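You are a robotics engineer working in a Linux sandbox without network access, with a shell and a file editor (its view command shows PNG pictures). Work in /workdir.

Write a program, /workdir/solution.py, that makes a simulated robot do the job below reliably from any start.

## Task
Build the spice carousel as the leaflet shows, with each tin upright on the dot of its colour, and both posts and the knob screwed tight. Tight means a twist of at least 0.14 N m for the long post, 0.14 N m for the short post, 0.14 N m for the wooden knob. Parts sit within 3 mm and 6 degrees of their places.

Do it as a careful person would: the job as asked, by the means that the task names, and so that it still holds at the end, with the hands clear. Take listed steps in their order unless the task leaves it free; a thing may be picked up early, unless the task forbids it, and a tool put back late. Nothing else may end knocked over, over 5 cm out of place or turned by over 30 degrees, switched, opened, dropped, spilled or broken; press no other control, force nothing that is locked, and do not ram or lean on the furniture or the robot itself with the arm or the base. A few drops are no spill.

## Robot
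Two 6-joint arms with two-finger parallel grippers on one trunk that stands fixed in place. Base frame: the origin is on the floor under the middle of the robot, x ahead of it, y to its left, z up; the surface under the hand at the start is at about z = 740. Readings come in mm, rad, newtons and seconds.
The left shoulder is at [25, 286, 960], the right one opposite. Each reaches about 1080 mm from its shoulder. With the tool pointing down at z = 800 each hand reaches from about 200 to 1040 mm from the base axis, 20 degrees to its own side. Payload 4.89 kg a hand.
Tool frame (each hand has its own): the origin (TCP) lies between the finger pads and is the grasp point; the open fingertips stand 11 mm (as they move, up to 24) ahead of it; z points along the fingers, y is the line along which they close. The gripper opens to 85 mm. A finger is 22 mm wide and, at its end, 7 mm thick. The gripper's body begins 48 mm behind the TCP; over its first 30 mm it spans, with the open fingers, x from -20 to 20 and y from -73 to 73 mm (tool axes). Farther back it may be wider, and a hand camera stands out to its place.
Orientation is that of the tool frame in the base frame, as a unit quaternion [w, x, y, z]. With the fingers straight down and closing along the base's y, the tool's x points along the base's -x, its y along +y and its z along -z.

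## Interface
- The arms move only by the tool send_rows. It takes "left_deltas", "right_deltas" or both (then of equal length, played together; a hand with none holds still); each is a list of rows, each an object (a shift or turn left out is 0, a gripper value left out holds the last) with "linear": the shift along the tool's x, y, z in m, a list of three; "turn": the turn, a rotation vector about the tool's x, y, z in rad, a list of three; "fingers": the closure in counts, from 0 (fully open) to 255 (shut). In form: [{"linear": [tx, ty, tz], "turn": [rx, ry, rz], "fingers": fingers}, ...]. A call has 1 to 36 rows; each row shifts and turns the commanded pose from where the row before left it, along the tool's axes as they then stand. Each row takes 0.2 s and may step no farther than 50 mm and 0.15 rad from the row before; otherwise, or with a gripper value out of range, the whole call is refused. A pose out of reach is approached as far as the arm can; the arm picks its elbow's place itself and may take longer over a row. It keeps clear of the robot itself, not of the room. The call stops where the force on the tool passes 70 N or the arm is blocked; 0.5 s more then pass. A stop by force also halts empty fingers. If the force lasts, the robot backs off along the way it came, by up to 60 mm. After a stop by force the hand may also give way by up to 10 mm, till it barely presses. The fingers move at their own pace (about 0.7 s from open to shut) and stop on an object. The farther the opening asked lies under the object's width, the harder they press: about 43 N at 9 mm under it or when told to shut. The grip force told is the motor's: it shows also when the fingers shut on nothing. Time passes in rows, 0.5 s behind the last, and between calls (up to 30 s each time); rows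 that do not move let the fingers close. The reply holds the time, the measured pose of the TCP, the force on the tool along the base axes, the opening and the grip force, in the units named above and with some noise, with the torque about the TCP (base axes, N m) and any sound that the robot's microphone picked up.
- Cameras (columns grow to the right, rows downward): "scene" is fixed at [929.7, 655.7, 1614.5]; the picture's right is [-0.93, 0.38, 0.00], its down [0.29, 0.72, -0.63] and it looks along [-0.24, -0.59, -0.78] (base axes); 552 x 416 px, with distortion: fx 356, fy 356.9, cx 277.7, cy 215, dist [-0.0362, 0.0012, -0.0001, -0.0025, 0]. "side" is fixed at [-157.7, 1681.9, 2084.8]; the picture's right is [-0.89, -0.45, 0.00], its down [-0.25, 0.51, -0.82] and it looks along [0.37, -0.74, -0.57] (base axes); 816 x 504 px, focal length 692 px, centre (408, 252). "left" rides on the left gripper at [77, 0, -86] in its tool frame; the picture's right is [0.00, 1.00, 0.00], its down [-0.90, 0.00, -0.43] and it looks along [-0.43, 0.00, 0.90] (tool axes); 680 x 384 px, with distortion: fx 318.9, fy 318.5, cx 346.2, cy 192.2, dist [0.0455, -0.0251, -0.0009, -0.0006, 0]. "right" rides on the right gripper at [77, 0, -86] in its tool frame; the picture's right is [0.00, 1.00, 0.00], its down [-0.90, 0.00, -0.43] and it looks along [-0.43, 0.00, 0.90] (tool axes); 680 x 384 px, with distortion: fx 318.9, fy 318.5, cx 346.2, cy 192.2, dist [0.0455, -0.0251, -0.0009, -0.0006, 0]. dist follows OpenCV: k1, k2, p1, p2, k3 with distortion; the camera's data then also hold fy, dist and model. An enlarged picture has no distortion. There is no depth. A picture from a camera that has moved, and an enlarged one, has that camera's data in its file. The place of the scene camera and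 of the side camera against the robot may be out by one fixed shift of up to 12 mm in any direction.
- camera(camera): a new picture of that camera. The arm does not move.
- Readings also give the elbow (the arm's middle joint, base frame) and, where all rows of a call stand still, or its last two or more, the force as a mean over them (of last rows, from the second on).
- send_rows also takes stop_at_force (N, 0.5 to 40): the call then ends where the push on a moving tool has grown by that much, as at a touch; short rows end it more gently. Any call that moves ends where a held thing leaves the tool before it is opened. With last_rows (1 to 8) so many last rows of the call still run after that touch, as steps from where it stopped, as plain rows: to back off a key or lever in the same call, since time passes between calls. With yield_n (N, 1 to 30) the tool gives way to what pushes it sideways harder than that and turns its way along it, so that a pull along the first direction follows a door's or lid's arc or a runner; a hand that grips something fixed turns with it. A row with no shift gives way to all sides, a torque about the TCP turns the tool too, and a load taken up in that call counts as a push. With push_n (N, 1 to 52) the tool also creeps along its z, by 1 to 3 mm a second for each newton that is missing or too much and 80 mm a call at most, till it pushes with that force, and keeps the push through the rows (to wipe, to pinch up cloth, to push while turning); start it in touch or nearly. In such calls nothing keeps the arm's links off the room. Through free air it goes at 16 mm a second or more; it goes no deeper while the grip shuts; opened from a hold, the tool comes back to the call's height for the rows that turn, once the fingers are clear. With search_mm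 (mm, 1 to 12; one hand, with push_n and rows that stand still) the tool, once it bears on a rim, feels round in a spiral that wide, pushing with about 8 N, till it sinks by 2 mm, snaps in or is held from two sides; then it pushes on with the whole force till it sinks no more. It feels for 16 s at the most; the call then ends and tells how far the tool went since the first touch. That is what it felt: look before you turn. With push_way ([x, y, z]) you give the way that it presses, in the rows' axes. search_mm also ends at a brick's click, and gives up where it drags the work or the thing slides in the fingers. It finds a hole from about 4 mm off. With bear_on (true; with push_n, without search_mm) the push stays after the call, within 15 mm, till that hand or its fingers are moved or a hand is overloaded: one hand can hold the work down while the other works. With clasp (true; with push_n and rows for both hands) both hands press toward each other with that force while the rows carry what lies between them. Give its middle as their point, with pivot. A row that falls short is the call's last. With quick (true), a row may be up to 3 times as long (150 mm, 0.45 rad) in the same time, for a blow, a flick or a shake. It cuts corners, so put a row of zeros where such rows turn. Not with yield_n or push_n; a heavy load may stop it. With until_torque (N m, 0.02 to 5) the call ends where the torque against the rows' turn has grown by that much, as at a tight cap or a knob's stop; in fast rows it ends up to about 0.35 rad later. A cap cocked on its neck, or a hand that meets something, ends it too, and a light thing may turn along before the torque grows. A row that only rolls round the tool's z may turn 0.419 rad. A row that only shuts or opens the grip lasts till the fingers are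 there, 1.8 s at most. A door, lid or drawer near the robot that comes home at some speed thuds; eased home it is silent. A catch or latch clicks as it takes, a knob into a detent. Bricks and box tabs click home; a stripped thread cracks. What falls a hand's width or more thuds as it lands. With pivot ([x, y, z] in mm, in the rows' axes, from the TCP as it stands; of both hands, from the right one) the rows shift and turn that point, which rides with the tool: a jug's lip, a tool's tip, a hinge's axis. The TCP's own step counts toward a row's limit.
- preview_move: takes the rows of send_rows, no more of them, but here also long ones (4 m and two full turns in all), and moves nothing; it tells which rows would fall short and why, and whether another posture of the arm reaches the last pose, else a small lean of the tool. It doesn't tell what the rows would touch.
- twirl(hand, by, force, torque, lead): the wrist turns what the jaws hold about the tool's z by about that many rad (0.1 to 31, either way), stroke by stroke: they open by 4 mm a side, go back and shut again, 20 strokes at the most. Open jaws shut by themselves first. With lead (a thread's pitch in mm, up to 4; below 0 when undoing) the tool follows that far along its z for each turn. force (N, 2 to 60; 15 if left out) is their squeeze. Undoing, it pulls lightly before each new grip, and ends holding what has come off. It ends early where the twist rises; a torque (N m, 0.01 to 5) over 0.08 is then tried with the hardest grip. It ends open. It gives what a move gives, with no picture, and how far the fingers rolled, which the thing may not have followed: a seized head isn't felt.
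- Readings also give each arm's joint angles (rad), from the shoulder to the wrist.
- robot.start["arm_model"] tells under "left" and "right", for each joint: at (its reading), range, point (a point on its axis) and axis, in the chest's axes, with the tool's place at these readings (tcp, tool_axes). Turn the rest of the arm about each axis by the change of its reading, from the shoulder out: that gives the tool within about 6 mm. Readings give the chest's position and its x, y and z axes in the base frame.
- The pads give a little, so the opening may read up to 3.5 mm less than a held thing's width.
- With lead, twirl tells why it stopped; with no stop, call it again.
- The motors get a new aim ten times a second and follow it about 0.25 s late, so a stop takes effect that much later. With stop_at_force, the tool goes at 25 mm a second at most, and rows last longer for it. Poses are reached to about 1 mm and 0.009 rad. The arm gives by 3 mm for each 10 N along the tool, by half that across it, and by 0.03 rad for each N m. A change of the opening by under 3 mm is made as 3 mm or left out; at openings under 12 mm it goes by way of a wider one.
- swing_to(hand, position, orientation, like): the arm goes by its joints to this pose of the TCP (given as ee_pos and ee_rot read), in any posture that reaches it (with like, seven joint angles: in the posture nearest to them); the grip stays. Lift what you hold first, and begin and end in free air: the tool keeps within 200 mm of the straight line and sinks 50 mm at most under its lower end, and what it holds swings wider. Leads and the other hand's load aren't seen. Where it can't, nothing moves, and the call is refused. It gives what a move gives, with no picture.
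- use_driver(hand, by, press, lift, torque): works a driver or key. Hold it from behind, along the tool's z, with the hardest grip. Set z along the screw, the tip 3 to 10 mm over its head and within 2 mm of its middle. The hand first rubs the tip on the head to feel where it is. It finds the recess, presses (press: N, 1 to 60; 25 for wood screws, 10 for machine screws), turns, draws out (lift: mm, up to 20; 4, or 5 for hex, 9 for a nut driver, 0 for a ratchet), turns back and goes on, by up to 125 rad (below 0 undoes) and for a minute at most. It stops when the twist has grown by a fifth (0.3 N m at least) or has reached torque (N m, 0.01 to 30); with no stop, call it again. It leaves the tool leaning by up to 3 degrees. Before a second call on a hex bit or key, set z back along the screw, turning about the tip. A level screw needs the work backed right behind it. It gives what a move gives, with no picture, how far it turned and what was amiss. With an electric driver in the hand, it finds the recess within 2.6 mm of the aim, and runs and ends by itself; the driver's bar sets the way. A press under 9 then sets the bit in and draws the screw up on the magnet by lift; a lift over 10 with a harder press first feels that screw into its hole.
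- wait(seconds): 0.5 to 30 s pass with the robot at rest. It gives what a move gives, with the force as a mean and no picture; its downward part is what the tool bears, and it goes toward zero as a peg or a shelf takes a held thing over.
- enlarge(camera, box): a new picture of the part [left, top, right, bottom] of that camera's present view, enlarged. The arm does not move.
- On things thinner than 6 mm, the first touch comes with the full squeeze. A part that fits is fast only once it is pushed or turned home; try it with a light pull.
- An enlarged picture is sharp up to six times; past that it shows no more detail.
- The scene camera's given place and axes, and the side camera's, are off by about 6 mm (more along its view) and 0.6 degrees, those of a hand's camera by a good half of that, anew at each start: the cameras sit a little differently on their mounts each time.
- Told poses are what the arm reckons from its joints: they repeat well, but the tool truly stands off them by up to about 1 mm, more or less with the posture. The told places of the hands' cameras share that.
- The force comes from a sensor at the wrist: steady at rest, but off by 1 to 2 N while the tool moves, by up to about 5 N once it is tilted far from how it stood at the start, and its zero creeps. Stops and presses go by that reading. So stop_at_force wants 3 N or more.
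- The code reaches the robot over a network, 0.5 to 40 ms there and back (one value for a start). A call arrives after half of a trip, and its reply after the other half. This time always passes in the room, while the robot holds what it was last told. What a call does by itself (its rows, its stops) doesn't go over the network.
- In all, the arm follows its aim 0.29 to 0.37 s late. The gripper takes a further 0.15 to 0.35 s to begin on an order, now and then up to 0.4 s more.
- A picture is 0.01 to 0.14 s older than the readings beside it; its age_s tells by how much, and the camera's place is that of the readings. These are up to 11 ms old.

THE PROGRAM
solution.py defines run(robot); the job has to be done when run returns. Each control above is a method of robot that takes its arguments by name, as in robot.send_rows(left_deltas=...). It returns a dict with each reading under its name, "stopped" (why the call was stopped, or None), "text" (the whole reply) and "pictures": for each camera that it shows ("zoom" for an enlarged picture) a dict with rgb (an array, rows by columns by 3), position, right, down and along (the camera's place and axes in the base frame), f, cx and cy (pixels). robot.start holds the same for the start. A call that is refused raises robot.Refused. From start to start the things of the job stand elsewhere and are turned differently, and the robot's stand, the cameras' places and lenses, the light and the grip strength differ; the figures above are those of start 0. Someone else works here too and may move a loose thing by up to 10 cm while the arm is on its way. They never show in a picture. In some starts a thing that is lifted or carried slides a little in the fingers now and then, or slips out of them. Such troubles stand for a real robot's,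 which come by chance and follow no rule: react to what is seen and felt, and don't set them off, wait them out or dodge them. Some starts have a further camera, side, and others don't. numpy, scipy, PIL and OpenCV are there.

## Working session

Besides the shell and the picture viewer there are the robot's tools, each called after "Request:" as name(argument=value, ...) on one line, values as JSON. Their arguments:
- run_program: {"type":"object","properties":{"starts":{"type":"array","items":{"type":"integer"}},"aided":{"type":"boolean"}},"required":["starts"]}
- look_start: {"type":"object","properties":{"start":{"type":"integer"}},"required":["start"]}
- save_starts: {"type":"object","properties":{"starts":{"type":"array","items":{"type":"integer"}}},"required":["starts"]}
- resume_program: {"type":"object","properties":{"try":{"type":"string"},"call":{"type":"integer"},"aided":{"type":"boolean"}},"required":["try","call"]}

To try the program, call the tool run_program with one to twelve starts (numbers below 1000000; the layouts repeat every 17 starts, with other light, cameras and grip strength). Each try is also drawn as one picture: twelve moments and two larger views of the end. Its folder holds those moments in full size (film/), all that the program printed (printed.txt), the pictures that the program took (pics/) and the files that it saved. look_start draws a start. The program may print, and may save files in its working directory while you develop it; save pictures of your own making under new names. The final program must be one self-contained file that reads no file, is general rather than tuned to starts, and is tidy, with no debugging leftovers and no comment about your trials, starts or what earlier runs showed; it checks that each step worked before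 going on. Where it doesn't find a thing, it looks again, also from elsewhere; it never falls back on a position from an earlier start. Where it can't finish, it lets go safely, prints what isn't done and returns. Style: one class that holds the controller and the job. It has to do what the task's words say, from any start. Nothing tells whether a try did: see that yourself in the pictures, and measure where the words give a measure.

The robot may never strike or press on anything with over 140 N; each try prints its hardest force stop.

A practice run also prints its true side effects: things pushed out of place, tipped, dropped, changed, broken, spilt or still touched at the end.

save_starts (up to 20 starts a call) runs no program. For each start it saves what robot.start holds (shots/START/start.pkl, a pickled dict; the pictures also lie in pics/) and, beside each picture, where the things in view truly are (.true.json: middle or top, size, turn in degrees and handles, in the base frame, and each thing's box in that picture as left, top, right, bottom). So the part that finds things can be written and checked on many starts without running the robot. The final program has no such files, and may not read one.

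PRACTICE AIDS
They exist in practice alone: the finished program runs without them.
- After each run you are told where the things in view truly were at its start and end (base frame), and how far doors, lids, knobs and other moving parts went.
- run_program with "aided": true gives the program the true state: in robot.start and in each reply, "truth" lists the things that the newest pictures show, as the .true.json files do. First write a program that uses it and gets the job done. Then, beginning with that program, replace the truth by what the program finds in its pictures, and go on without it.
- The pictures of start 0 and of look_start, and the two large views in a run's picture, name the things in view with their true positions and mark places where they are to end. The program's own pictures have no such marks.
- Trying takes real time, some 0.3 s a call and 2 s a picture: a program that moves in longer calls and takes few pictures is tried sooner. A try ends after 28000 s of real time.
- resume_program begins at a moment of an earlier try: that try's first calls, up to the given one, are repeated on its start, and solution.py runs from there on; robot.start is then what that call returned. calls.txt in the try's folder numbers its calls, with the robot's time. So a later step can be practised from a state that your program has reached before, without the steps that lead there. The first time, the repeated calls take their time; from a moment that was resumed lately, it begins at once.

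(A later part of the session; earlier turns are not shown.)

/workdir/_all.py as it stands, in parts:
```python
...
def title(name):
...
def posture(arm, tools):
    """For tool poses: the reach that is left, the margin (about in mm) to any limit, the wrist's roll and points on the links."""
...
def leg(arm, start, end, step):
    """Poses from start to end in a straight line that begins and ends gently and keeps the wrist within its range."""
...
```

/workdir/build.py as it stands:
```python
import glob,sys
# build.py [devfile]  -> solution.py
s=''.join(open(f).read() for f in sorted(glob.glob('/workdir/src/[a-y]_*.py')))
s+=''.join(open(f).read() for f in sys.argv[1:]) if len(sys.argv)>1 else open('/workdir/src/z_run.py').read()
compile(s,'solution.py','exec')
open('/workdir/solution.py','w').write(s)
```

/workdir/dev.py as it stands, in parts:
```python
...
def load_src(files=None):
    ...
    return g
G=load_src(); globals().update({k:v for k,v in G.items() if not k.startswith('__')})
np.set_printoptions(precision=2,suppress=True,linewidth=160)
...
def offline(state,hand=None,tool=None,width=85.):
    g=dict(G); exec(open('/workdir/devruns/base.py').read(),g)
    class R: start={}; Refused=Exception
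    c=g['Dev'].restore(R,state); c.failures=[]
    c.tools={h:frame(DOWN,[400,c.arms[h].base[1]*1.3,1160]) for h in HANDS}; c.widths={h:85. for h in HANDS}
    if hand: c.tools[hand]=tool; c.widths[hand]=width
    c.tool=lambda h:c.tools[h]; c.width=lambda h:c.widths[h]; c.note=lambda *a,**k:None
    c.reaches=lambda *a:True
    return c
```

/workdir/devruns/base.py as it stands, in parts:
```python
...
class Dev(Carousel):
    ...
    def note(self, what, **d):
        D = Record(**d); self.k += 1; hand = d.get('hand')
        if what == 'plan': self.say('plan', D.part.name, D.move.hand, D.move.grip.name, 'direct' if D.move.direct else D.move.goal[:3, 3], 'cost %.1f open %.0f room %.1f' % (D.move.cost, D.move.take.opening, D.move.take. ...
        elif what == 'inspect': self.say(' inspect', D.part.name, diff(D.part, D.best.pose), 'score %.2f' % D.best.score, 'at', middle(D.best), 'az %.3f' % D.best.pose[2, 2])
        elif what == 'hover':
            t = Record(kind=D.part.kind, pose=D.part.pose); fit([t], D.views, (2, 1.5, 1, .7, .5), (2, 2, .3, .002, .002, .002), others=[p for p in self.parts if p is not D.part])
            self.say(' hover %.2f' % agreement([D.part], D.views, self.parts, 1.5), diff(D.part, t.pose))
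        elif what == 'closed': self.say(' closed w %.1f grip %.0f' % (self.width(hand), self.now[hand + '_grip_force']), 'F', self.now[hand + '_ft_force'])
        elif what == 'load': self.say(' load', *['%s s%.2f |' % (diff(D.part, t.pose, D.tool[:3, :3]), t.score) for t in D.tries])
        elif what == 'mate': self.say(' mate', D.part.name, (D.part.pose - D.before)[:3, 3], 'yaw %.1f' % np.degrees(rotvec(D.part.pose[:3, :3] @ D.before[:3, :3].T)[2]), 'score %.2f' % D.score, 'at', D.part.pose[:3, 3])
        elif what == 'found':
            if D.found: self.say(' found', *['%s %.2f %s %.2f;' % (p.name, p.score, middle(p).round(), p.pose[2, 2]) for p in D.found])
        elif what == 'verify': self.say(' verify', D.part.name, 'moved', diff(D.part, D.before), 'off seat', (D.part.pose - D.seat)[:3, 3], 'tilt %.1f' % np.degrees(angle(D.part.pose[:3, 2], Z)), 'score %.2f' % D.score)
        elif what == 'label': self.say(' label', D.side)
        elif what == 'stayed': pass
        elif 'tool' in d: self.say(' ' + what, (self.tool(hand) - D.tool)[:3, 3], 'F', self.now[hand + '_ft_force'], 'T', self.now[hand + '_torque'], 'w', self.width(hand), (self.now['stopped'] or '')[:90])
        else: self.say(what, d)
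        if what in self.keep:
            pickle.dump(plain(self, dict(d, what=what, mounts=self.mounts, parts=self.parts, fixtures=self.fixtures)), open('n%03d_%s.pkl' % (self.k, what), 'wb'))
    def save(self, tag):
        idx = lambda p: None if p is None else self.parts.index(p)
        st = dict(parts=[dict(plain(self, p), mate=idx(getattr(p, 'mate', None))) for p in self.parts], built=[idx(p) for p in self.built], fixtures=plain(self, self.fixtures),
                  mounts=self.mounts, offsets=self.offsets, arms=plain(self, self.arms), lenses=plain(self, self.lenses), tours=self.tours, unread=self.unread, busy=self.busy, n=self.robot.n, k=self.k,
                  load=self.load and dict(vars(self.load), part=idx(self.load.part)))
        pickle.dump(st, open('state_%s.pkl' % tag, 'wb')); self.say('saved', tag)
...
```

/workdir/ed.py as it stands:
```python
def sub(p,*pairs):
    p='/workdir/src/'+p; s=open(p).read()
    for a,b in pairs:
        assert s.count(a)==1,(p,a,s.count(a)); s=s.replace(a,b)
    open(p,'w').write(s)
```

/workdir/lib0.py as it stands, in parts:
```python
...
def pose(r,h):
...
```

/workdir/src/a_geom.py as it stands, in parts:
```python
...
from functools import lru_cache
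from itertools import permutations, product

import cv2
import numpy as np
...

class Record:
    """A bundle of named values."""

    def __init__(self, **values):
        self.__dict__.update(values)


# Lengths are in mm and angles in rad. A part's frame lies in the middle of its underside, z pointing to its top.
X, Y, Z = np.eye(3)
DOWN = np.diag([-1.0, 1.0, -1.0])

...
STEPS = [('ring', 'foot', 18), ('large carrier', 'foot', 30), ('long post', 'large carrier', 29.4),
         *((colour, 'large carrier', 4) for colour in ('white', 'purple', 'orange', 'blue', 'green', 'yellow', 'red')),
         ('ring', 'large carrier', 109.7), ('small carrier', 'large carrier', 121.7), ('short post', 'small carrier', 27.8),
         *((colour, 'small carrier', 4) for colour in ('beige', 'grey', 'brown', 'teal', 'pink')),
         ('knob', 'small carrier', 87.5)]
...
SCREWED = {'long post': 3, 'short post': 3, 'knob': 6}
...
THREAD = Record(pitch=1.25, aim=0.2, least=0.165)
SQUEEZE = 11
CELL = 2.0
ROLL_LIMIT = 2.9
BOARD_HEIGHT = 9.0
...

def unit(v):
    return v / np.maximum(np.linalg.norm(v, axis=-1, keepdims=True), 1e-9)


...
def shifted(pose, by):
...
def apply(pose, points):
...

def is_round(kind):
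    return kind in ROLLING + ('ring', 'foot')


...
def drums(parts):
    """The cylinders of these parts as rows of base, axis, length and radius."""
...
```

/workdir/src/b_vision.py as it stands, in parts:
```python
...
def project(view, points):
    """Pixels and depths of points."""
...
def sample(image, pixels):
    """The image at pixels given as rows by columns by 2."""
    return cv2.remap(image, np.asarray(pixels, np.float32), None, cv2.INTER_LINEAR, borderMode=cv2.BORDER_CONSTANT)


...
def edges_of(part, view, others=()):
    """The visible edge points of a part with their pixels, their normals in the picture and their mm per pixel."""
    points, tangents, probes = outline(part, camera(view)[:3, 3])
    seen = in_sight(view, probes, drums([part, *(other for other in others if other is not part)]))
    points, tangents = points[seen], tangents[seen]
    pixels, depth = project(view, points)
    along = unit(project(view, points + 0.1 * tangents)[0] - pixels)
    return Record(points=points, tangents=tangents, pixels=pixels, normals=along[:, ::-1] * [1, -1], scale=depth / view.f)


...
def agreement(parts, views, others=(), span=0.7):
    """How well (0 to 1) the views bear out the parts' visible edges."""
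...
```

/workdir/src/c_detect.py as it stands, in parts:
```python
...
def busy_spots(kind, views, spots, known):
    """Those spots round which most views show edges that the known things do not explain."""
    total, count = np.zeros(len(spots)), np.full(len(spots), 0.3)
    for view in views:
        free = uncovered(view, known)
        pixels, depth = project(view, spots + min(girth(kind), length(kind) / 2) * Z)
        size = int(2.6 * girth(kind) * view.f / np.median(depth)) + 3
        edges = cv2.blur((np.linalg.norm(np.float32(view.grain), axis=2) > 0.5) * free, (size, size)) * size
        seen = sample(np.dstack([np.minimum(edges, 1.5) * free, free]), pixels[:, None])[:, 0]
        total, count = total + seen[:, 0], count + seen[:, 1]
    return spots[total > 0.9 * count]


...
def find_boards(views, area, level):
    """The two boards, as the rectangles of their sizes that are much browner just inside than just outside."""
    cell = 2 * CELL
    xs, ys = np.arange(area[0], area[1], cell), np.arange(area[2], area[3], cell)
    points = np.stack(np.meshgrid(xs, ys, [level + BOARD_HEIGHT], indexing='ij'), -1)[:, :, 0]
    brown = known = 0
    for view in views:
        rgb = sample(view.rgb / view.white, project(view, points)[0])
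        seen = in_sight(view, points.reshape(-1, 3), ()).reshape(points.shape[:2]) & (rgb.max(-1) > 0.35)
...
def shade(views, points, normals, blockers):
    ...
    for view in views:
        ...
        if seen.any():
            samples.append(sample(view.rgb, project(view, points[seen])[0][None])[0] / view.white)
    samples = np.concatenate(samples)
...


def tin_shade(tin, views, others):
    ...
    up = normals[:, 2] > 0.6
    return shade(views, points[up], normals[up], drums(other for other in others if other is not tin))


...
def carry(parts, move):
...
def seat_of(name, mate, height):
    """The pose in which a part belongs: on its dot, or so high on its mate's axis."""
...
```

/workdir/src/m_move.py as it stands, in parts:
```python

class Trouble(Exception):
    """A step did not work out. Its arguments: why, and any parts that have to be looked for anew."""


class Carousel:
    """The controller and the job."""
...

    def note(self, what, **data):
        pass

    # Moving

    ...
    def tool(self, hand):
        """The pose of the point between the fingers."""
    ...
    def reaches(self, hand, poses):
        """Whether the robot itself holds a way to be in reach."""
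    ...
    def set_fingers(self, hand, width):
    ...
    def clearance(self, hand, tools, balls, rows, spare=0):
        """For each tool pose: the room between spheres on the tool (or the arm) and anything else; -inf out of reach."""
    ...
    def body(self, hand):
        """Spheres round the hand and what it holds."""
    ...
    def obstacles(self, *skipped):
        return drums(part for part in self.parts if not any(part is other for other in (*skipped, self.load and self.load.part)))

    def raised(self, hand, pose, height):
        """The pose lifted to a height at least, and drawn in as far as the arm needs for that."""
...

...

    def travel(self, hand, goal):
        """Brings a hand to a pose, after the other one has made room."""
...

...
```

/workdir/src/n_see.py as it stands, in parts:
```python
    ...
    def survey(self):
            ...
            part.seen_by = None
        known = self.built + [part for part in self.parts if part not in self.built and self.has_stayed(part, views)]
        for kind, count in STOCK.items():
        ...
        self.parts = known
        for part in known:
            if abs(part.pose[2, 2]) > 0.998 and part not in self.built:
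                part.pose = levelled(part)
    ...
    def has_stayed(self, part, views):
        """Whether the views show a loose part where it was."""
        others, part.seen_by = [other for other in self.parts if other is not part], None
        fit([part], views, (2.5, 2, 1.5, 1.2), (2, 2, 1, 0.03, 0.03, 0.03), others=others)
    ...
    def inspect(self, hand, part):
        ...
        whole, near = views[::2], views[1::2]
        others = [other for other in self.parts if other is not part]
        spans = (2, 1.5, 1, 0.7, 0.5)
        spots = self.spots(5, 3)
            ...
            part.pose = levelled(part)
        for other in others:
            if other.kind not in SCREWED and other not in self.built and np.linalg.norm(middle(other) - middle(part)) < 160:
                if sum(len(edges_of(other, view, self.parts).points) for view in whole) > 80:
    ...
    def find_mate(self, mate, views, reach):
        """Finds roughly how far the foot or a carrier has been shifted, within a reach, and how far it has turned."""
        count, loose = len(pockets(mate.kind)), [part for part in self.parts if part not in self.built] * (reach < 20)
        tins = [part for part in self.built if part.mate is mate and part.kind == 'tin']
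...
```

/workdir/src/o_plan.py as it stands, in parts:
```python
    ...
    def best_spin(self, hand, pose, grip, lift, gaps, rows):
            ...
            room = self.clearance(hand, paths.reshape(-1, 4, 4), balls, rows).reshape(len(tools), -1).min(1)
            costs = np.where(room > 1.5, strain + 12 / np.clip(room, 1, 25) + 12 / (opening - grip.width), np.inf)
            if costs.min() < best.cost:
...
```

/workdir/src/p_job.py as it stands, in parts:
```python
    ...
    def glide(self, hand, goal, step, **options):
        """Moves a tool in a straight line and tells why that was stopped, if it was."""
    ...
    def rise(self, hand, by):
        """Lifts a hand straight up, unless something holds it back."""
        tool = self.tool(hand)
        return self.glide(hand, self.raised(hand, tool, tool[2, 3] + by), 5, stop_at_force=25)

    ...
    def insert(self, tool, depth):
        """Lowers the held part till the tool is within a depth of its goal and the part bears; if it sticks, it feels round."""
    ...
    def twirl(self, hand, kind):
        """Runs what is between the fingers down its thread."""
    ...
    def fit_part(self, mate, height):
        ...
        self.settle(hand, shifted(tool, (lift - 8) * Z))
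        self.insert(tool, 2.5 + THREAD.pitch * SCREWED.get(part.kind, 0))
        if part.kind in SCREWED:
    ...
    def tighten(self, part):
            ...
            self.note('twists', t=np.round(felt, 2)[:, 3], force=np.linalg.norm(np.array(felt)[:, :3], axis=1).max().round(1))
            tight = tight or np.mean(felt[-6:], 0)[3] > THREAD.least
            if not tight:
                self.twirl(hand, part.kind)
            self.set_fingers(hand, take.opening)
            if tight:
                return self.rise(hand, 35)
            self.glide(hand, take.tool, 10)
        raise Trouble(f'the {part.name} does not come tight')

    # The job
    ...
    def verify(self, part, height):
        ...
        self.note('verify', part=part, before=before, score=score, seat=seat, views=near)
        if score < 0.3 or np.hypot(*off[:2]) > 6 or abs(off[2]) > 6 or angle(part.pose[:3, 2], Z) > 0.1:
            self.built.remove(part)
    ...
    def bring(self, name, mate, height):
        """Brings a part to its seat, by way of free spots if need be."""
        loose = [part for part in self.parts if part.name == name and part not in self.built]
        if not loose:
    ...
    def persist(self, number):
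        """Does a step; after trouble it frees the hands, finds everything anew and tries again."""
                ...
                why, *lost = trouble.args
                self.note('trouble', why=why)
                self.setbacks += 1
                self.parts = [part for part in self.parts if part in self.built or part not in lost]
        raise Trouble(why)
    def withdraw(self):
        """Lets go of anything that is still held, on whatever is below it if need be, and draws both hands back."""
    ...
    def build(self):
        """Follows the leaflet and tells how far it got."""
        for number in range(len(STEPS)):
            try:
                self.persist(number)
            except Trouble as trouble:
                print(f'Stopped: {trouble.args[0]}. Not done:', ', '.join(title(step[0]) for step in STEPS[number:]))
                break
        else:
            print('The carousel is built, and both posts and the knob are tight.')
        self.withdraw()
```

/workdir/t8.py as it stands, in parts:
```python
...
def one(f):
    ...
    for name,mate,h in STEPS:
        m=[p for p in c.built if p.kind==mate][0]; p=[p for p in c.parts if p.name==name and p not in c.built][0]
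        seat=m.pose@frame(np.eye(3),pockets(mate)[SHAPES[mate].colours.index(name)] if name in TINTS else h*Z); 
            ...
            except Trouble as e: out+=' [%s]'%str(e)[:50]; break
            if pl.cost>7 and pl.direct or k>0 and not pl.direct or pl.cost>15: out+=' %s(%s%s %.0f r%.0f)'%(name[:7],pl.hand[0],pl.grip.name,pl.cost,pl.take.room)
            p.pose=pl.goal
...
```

```bash
cd /workdir && export OMP_NUM_THREADS=1 OPENBLAS_NUM_THREADS=1; python - <<'E'
from ed import sub
s=open('src/m_move.py').read()
a=s.index("    def raised(self"); b=s.index("    def travel(self")
s=s[:a]+'''    def climb(self, hand, pose, height):
        """The corners of the way from a pose up to a height at least: straight up as far as the arm reaches, then drawn in."""
        arm = self.arms[hand]
        column = shifted(pose, np.outer(np.linspace(max(height - pose[2, 3], 0), 0, 30), Z))
        row = shifted(column[0], np.outer(np.arange(0, 300, 5), unit((arm.base - pose[:3, 3]) * [1, 1, 0])))
        in_reach = [np.append(posture(arm, poses[:-1]).reach > 0, True) for poses in (column, row)]
        return [pose, column[in_reach[0].argmax()], row[in_reach[1].argmax()]]

    def route(self, hand, goal):
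        """The lowest clear way to a pose: up, across and down; a narrow one only if there is no wide one."""
        arm, start, balls, rows = self.arms[hand], self.tool(hand), self.body(hand), self.obstacles()
        pace, spare = 28 if self.load else 40, min(posture(arm, start).spare, 0) - 5
        first, last = np.minimum(self.clearance(hand, np.array([start, goal]), balls, rows, spare) - 1, 8)
        far = np.linalg.norm((goal - start)[:2, 3]) > 70
        for caution, height in product((1, 0.5), np.arange(min(start[2, 3], goal[2, 3]), self.level + 520, 25)):
            corners = self.climb(hand, start, height) + self.climb(hand, goal, height)[::-1]
            legs = {i: leg(arm, corners[i], corners[i + 1], pace if i == 2 else 20) for i in (2, 0, 1, 3, 4)
                    if i == 2 or not np.allclose(corners[i], corners[i + 1])}
            if far and apply(legs[2], balls[:, :3])[..., 2].min() < self.level + 95:
                continue
            needs = np.array([first, first, 20 if far else min(first, last), last, last])
            if all(self.clearance(hand, legs[i], balls, rows, spare).min() > min(needs[i], caution * needs[i]) for i in legs):
                way = np.concatenate([legs[i] for i in sorted(legs)])
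                if self.reaches(hand, way):
                    return way
        self.failures.append(goal)
        raise Trouble(f'the {hand} hand has no clear way')

'''+s[b:]
open('src/m_move.py','w').write(s)
sub('p_job.py',
("self.glide(hand, self.raised(hand, tool, tool[2, 3] + by), 5, stop_at_force=25)","self.glide(hand, self.climb(hand, tool, tool[2, 3] + by)[-1], 5, stop_at_force=25)"),
("self.insert(tool, 2.5 + THREAD.pitch * SCREWED.get(part.kind, 0))","self.insert(tool, 2.5 + thread_length(part.kind))"),
("abs(off[2]) > 6 or","abs(off[2]) > 5 + thread_length(part.kind) or"),
('''            tight = tight or np.mean(felt[-6:], 0)[3] > THREAD.least
            if not tight:
                self.twirl(hand, part.kind)
            self.set_fingers(hand, take.opening)
            if tight:
                return self.rise(hand, 35)
''','''            tight = tight or np.mean(felt[-6:], 0)[3] > THREAD.least
            if not tight:
                self.twirl(hand, part.kind)
            self.set_fingers(hand, take.opening)
            if tight:
                print(f'The {part.name} is tight at {np.mean(felt[-2:], 0)[3]:.2f} N m.')
                self.rise(hand, 35)
                return
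'''),
('''                self.note('trouble', why=why)
''','''                self.note('trouble', why=why)
                print(f'Setback with the {title(STEPS[number][0])}: {why}.')
'''))
sub('a_geom.py',('''def is_round(kind):''','''def thread_length(kind):
    return THREAD.pitch * SCREWED.get(kind, 0)


def is_round(kind):'''))
sub('o_plan.py',("strain + 12 / np.clip(room, 1, 25) + 12 / (opening - grip.width)","strain + 12 / room + 10 / room ** 2 + 12 / (opening - grip.width)"),
("            costs = np.where(room > 1.5,","            room = np.clip(room, 1, 25)\n            costs = np.where(room > 1.5,"))
E
sed -i 's/; show(c,.right.,goal)/; w=c.route("right",goal); print(len(w),w[:,2,3].max(),c.clearance("right",w,c.body("right"),c.obstacles(),-5).round())/' t26.py; python t26.py; grep -n "before\|name=" src/[d-p]*.py | cut -c1-170
```

```text
44 1096.0833050387946 [26. 36. 38. 38. 38. 38. 38. 38. 38. 38. 38. 38. 38. 38. 38. 38. 38. 38. 38. 38. 38. 38. 38. 38. 38. 38. 38. 38. 38. 38. 38. 38. 38. 38. 30. 20. 16. 16. 20. 22. 22. 22. 20. 14.]
39 1096.624591490111 [30. 30. 32. 38. 38. 38. 38. 38. 38. 38. 38. 38. 38. 38. 38. 38. 38. 38. 38. 38. 38. 38. 38. 38. 38. 38. 38. 38. 37. 27. 18. 15. 19. 21. 21. 21. 21. 18. 14.]
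src/d_arm.py:131:                                      lean=lean, cost=min(lean, 45) / 30 + 0.4 * abs(i - (lean > 30)) + 0.5 * j, name=(sign * lean, height, bite)))
src/d_arm.py:136:                                  lean=90, cost=5 - bite / 4, name=('ends', bite)))
src/n_see.py:163:        self.note('stayed', name=part.name, score=round(agreement([part], views, others, 1.2), 2))
src/n_see.py:238:        self.note('lid', name=tin.name, side=side)
src/n_see.py:254:        before = mate.pose
src/n_see.py:256:        carry([part for part in self.built if part not in [mate, *tins]], frame(np.eye(3), (mate.pose - before)[:3, 3]))
src/n_see.py:262:        group, before = self.group(mate), mate.pose
src/n_see.py:265:        carry([part for part in self.built if part not in group], frame(np.eye(3), (mate.pose - before)[:3, 3]))
src/p_job.py:98:        hand, poses, before = self.load.hand, [part.pose for part in self.built], mate.pose
src/p_job.py:102:        self.note('mate', part=mate, before=before, score=score, views=[view])
src/p_job.py:103:        if score < 0.35 or np.linalg.norm((mate.pose - before)[:2, 3]) > 6:
src/p_job.py:116:            before, above, force = above, self.tool(hand)[2, 3] - tool[2, 3], 8
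src/p_job.py:119:            if above > before - 1.5:
src/p_job.py:193:        before = mate.pose
src/p_job.py:196:        self.note('mate', part=mate, before=before, score=score, views=near)
src/p_job.py:206:        seat, before = seat_of(part.name, part.mate, height), part.pose
src/p_job.py:209:        self.note('verify', part=part, before=before, score=score, seat=seat, views=near)
```

```bash
cd /workdir && python -c "import black" 2>&1 | tail -1; python -c "import yapf" 2>&1 | tail -1; cat src/[a-z]*.py | grep -v "self.note(" | awk 'length>120' | wc -l; cat src/[a-z]*.py | grep -v "self.note(" | awk 'length>130' | wc -l; grep -nE "\b(part|other|mate|tin|load\.part) (not )?in (self\.built|self\.parts|lost|group|\[mate)[^ ]*( |\]|:|\))" src/*.py | grep -oE "^[^:]*:[0-9]+|(if|and|or) \w+ (not )?in [a-z\.\[]+" | paste -sd' ' | fold -w 200; grep -n "\.remove(\|\.index(" src/*.py | cut -c1-140
```

```text
ModuleNotFoundError: No module named 'black'
ModuleNotFoundError: No module named 'yapf'
81
18
src/m_move.py:101 or part in self.parts src/n_see.py:126 or part in self.built src/n_see.py:130 or part in self.built src/n_see.py:132 or part in self.parts if part not in self.built src/n_see.py:148 
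and part not in self.built src/n_see.py:159 or other in self.parts src/n_see.py:200 or other in self.parts src/n_see.py:221 and other not in self.built src/n_see.py:245 or part in self.built src/n_see
.py:249 or part in self.parts if part not in self.built src/n_see.py:250 or part in self.built src/n_see.py:253 or part in [mate src/n_see.py:256 or part in self.built if part not in [mate src/n_see.p
y:263 or part in self.built src/n_see.py:265 or part in self.built if part not in group src/p_job.py:98 or part in self.built src/p_job.py:217 or part in self.parts and part not in self.built src/p_jo
b.py:241 or part in self.built src/p_job.py:276 or part in self.parts if part in self.built or part not in lost
src/c_detect.py:205:    at = pockets(mate.kind)[SHAPES[mate.kind].colours.index(name)] * [1, 1, 0] if name in TINTS else 0 * Z
src/p_job.py:100:        view = self.picture(hand) if own else self.picture(HANDS[1 - HANDS.index(hand)], middle(mate), extent(mate.kind))
src/p_job.py:211:            self.built.remove(part)
src/p_job.py:250:            self.parts.remove(load.part)
```

```bash
cd /workdir && cp -r src src_bak6 && export OMP_NUM_THREADS=1 OPENBLAS_NUM_THREADS=1; python - <<'E'
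from ed import sub
sub('a_geom.py',
('''from itertools import permutations, product
''','''from itertools import permutations, product
from types import SimpleNamespace as Record
'''),
('''

class Record:
    """A bundle of named values."""

    def __init__(self, **values):
        self.__dict__.update(values)


''','''
# Raised where a step does not work out, with the reason and any parts that have to be looked for anew.
Trouble = RuntimeError

'''),
('''def unit(v):''','''def without(parts, *skipped):
    return [part for part in parts if all(part is not other for other in skipped)]


def unit(v):'''),
("CELL = 2.0\n",""))
sub('b_vision.py',
('''    """The image at pixels given as rows by columns by 2."""
    return cv2.remap(image, np.asarray(pixels, np.float32), None, cv2.INTER_LINEAR, borderMode=cv2.BORDER_CONSTANT)
''','''    """The image at any array of pixels; zero outside it."""
    count, channels = pixels.size // 2, image.shape[2:]
    sheet = np.zeros((count // 256 + 1, 256, 2), np.float32)
    sheet.reshape(-1, 2)[:count] = pixels.reshape(-1, 2)
    values = cv2.remap(image, sheet, None, cv2.INTER_LINEAR, borderMode=cv2.BORDER_CONSTANT)
    return values.reshape(-1, *channels)[:count].reshape(*pixels.shape[:-1], *channels)
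'''),
("drums([part, *(other for other in others if other is not part)])","drums([part, *without(others, part)])"))
sub('c_detect.py',
("pixels[:, None])[:, 0]","pixels)"),
("project(view, points[seen])[0][None])[0] / view.white","project(view, points[seen])[0]) / view.white"),
("drums(other for other in others if other is not tin)","drums(without(others, tin))"),
("    cell = 2 * CELL\n","    cell = 4.0\n"))
sub('d_arm.py',(", name=(sign * lean, height, bite)",""),(", name=('ends', bite)",""))
sub('m_move.py',
('''class Trouble(Exception):
    """A step did not work out. Its arguments: why, and any parts that have to be looked for anew."""


''',''),
('''    def note(self, what, **data):
        pass

''',''),
("        return drums(part for part in self.parts if not any(part is other for other in (*skipped, self.load and self.load.part)))\n",
 "        return drums(without(self.parts, *skipped, self.load and self.load.part))\n\n    def loose_parts(self):\n        return without(self.parts, *self.built)\n"))
sub('n_see.py',
("[part for part in self.parts if part not in self.built and self.has_stayed(part, views)]","[part for part in self.loose_parts() if self.has_stayed(part, views)]"),
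('''        for part in known:
            if abs(part.pose[2, 2]) > 0.998 and part not in self.built:''','''        for part in self.loose_parts():
            if abs(part.pose[2, 2]) > 0.998:'''),
("others, part.seen_by = [other for other in self.parts if other is not part], None","others, part.seen_by = without(self.parts, part), None"),
("        self.note('stayed', name=part.name, score=round(agreement([part], views, others, 1.2), 2))\n",""),
("        others = [other for other in self.parts if other is not part]\n","        others = without(self.parts, part)\n"),
('''        for other in others:
            if other.kind not in SCREWED and other not in self.built and np''','''        for other in without(others, *self.built):
            if other.kind not in SCREWED and np'''),
("[part for part in self.parts if part not in self.built] * (reach < 20)","self.loose_parts() if reach < 20 else []"),
("carry([part for part in self.built if part not in [mate, *tins]],","carry(without(self.built, mate, *tins),"),
("carry([part for part in self.built if part not in group],","carry(without(self.built, *group),"))
sub('p_job.py',
("        before = mate.pose\n        self.find_mate","        before = mate.pose  # dev\n        self.find_mate"),
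("        seat, before = seat_of(part.name, part.mate, height), part.pose\n","        seat = seat_of(part.name, part.mate, height)\n        before = part.pose  # dev\n"),
("self.built.remove(part)","self.built = without(self.built, part)"),
("[part for part in self.parts if part.name == name and part not in self.built]","[part for part in self.loose_parts() if part.name == name]"),
("self.parts.remove(load.part)","self.parts = without(self.parts, load.part)"),
("[part for part in self.parts if part in self.built or part not in lost]","without(self.parts, *without(lost, *self.built))"),
('''        for number in range(len(STEPS)):
            try:
                self.persist(number)
            except Trouble as trouble:
                print(f'Stopped: {trouble.args[0]}. Not done:', ', '.join(title(step[0]) for step in STEPS[number:]))
                break
        else:
            print('The carousel is built, and both posts and the knob are tight.')
        self.withdraw()
''','''        done = 0
        try:
            while done < len(STEPS):
                self.persist(done)
                done += 1
            print('The carousel is built, and both posts and the knob are tight.')
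        except Trouble as trouble:
            print(f'Stopped: {trouble.args[0]}. Not done:', ', '.join(title(step[0]) for step in STEPS[done:]))
        finally:
            self.withdraw()
'''))
s=open('devruns/base.py').read()
s=s.replace("D.move.grip.name","(D.move.grip.lean, D.move.grip.width, round(D.move.grip.cost, 1))").replace("else self.parts.index(p)","else [q is p for q in self.parts].index(True)")
open('devruns/base.py','w').write(s)
s=open('build.py').read()
s=s.replace("compile(s,","if len(sys.argv)==1: s=''.join(l for l in s.splitlines(True) if not l.strip().startswith('self.note(') and not l.rstrip().endswith('# dev'))\ncompile(s,")
open('build.py','w').write(s)
s=open('dev.py').read()
s=s.replace("G=load_src();","G=load_src(); G['Carousel'].note=lambda *a,**k:None;")
open('dev.py','w').write(s)
E
sed -i 's/ and p not in c.built/ and without([p],*c.built)/; s/pl.grip.name/pl.grip.lean/' t8.py
for f in src/[a-d]*.py; do grep -v "self.note(" $f | awk 'length>120' ; done
```

```text
    'short post': Record(drums=[(0, 60, 12), (60, 72, 3.9)], rims=[(11.7, 0.3), (4.6, 0), (12, 15), (11.9, 59.6), (3.2, 71.5)]),
         'blue': (0.3, 0.47, 0.88), 'orange': (0.99, 0.56, 0.25), 'purple': (0.48, 0.34, 0.73), 'beige': (0.9, 0.84, 0.74),
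STOCK = {'large carrier': 1, 'small carrier': 1, 'foot': 1, 'tin': 12, 'ring': 2, 'long post': 1, 'knob': 1, 'short post': 1}
# The leaflet's steps: the part, the part whose axis it shares or whose dot it stands on, and its seat's height above that.
         ('ring', 'large carrier', 109.7), ('small carrier', 'large carrier', 121.7), ('short post', 'small carrier', 27.8),
TOUR = [(-200, -130, 0, 12, 390), (30, -140, 0, 15, 390), (-40, -60, -75, 28, 340), (130, 0, 0, 28, 370), (0, 40, 75, 28, 340),
        chains = [[(near, y * 1.14, tip), (near, y, tip), (far, y, tip), (far, y, tip - 30)] for y in (-wide / 2, wide / 2)]
        rungs = [line(s * LEAFLET_SLOPE - 202 * Y, s * LEAFLET_SLOPE + 202 * Y, step) for s in (4, 11.5, 99, 187.5, 275, deep)]
        return rungs + [line(y * Y, y * Y + 275 * LEAFLET_SLOPE, step) for y in (-wide / 2, -202, -101, 0, 101, 202, wide / 2)]
                out = radius / away * toward + side * np.sqrt(1 - (radius / away) ** 2) * np.array([-toward[1], toward[0], 0])
        pieces[2:4] = [(points, tangents, points + lift * Z) for (points, tangents, _), lift in zip(pieces[2:4], (1.5, -1.5))]
    sharp = np.maximum(steep - np.sqrt(sum(np.sum(cv2.GaussianBlur(d, (0, 0), 3) ** 2, 2) for d in (du, dv))) - noise / 2, 0) ** 2
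    return Record(rgb=rgb, white=white, grain=grain.astype(np.float16), slopes=[np.int16(128 * d) for d in (du, dv)], noise=noise,
                  f=picture['f'], centre=np.array([picture['cx'], picture['cy']]) - 0.5, size=np.array(rgb.shape[1::-1]),
                  told=frame(Rotation.from_matrix(axes).as_matrix(), picture['position']), tool=tool, width=width, mount=mount)
    return Record(points=points, tangents=tangents, pixels=pixels, normals=along[:, ::-1] * [1, -1], scale=depth / view.f)
                rows[:, 6 * slot:6 * slot + 6] = np.hstack([world @ axes, np.cross(edges.points - centres[slot], world) @ axes])
            step = np.linalg.solve(rows.T @ (rows * trust[:, None]) + np.diag(prior), rows.T @ (trust * miss) - prior * moved)
        hulls += [np.vstack([edge + shift for shift in (3 * X, -3 * X, 3 * Y, -3 * Y, -BOARD_HEIGHT * Z)]) for edge in edges]
    """For each pose of a thing: how much its edges run along edges of the views that the other things do not explain."""
                total[some] += np.mean((seen[..., 0] * (du * du - dv * dv) + seen[..., 1] * 2 * du * dv) / (du * du + dv * dv + 0.05), 1)
        rots += [turn(yaw * Z) @ turn((np.pi / 2 + tilt) * Y) for yaw in yaws for tilt in ((0,) if length(kind) > 100 else (-0.3, 0, 0.3))]
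    on_board = [np.all(np.abs((points - board.pose[:3, 3]) @ board.pose[:3, :2]) < np.array(SHAPES[board.kind].size) / 2, -1)
        scores[((dots if parallel > 0.9 else np.abs(dots)) > parallel) & (np.linalg.norm(centres - centres[best], axis=1) < apart)] = 0
    """Takes a rough guess of a loose part to the pose that fits best; a lying part may rest aslant and either way round."""
        ways = [variations(way, lattice(np.cross(side, Z), side, (15, 9), 3), turns) for way in (part, reversed_part(part))]
        ways = [variations(part, lattice(X, Y, (4, 4), 2), turns if is_round(part.kind) else np.outer(np.arange(-3, 4) / 30, Z))]
    tries = peaks(part.kind, poses, likeness(part.kind, views, poses, 1.8, known + fixtures), 10 if lying else 1, 5, 0.98)
        brown, known = brown + seen * np.clip((rgb[..., 0] - rgb[..., 2]) / (rgb[..., 0] + rgb[..., 2] + 0.3), 0, 0.2), known + seen
            total, share = (cv2.filter2D(image, -1, band / band.sum(), borderType=cv2.BORDER_CONSTANT) for image in (brown, known))
    scores = max((scores * np.array(sides)[:, None] for sides in ((near, ~near), (~near, near))), key=lambda s: s.max((1, 2)).sum())
    """For each pocket of a carrier: how unlike its dot, or the top of the tin in it, is to the colour that belongs there."""
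    part.pose = variations(part, 0 * Z, rotvec(swing(axis, unit(axis * ([0, 1, 0] if abs(axis[1]) > 0.7 else [1, 0, 1])))))[0]
    """1 if a tin's label lies nearer to the end taken for its top, as it should, -1 if nearer to the other, 0 if unseen."""
            points = middle(tin) + heights[:, None] * axis + 21.6 * (np.cos(arc) * np.cross(side, axis) + np.sin(arc) * side)
    return Record(base=point[0] + chest, hand=hand, side=(wrist - point[0]) @ across, upper=upper, fore=fore, knuckle=knuckle)
    """For tool poses: the reach that is left, the margin (about in mm) to any limit, the wrist's roll and points on the links."""
    roll = np.arctan2(np.sum(np.cross(tools[..., :3, 0], outward) * along, -1), -np.sum(outward * tools[..., :3, 0], -1))
    size = max(np.linalg.norm(end[:3, 3] - start[:3, 3]) / step, (abs(rolls[1] - rolls[0]) + np.linalg.norm(bend)) / 0.11)
        pace = np.minimum(np.minimum(np.arange(count + 2) + 1, np.arange(count + 2)[::-1] + 1), 3) if size > 1.5 else np.ones(count)
    rows += [(-46, y, z, 14) for y in (-9, 9) for z in (-102, -124)] + [(85, y, -105, 22) for y in (-8, 8)] + [(55, 0, -125, 12)]
                options.append(Record(pose=frame(rot, height * Z + (bite - fingertip(hold.width)) * rot[:, 2]), width=hold.width,
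            options.append(Record(pose=frame(rot, length(kind) / 2 * Z + (bite - fingertip(length(kind))) * X), width=length(kind),
```

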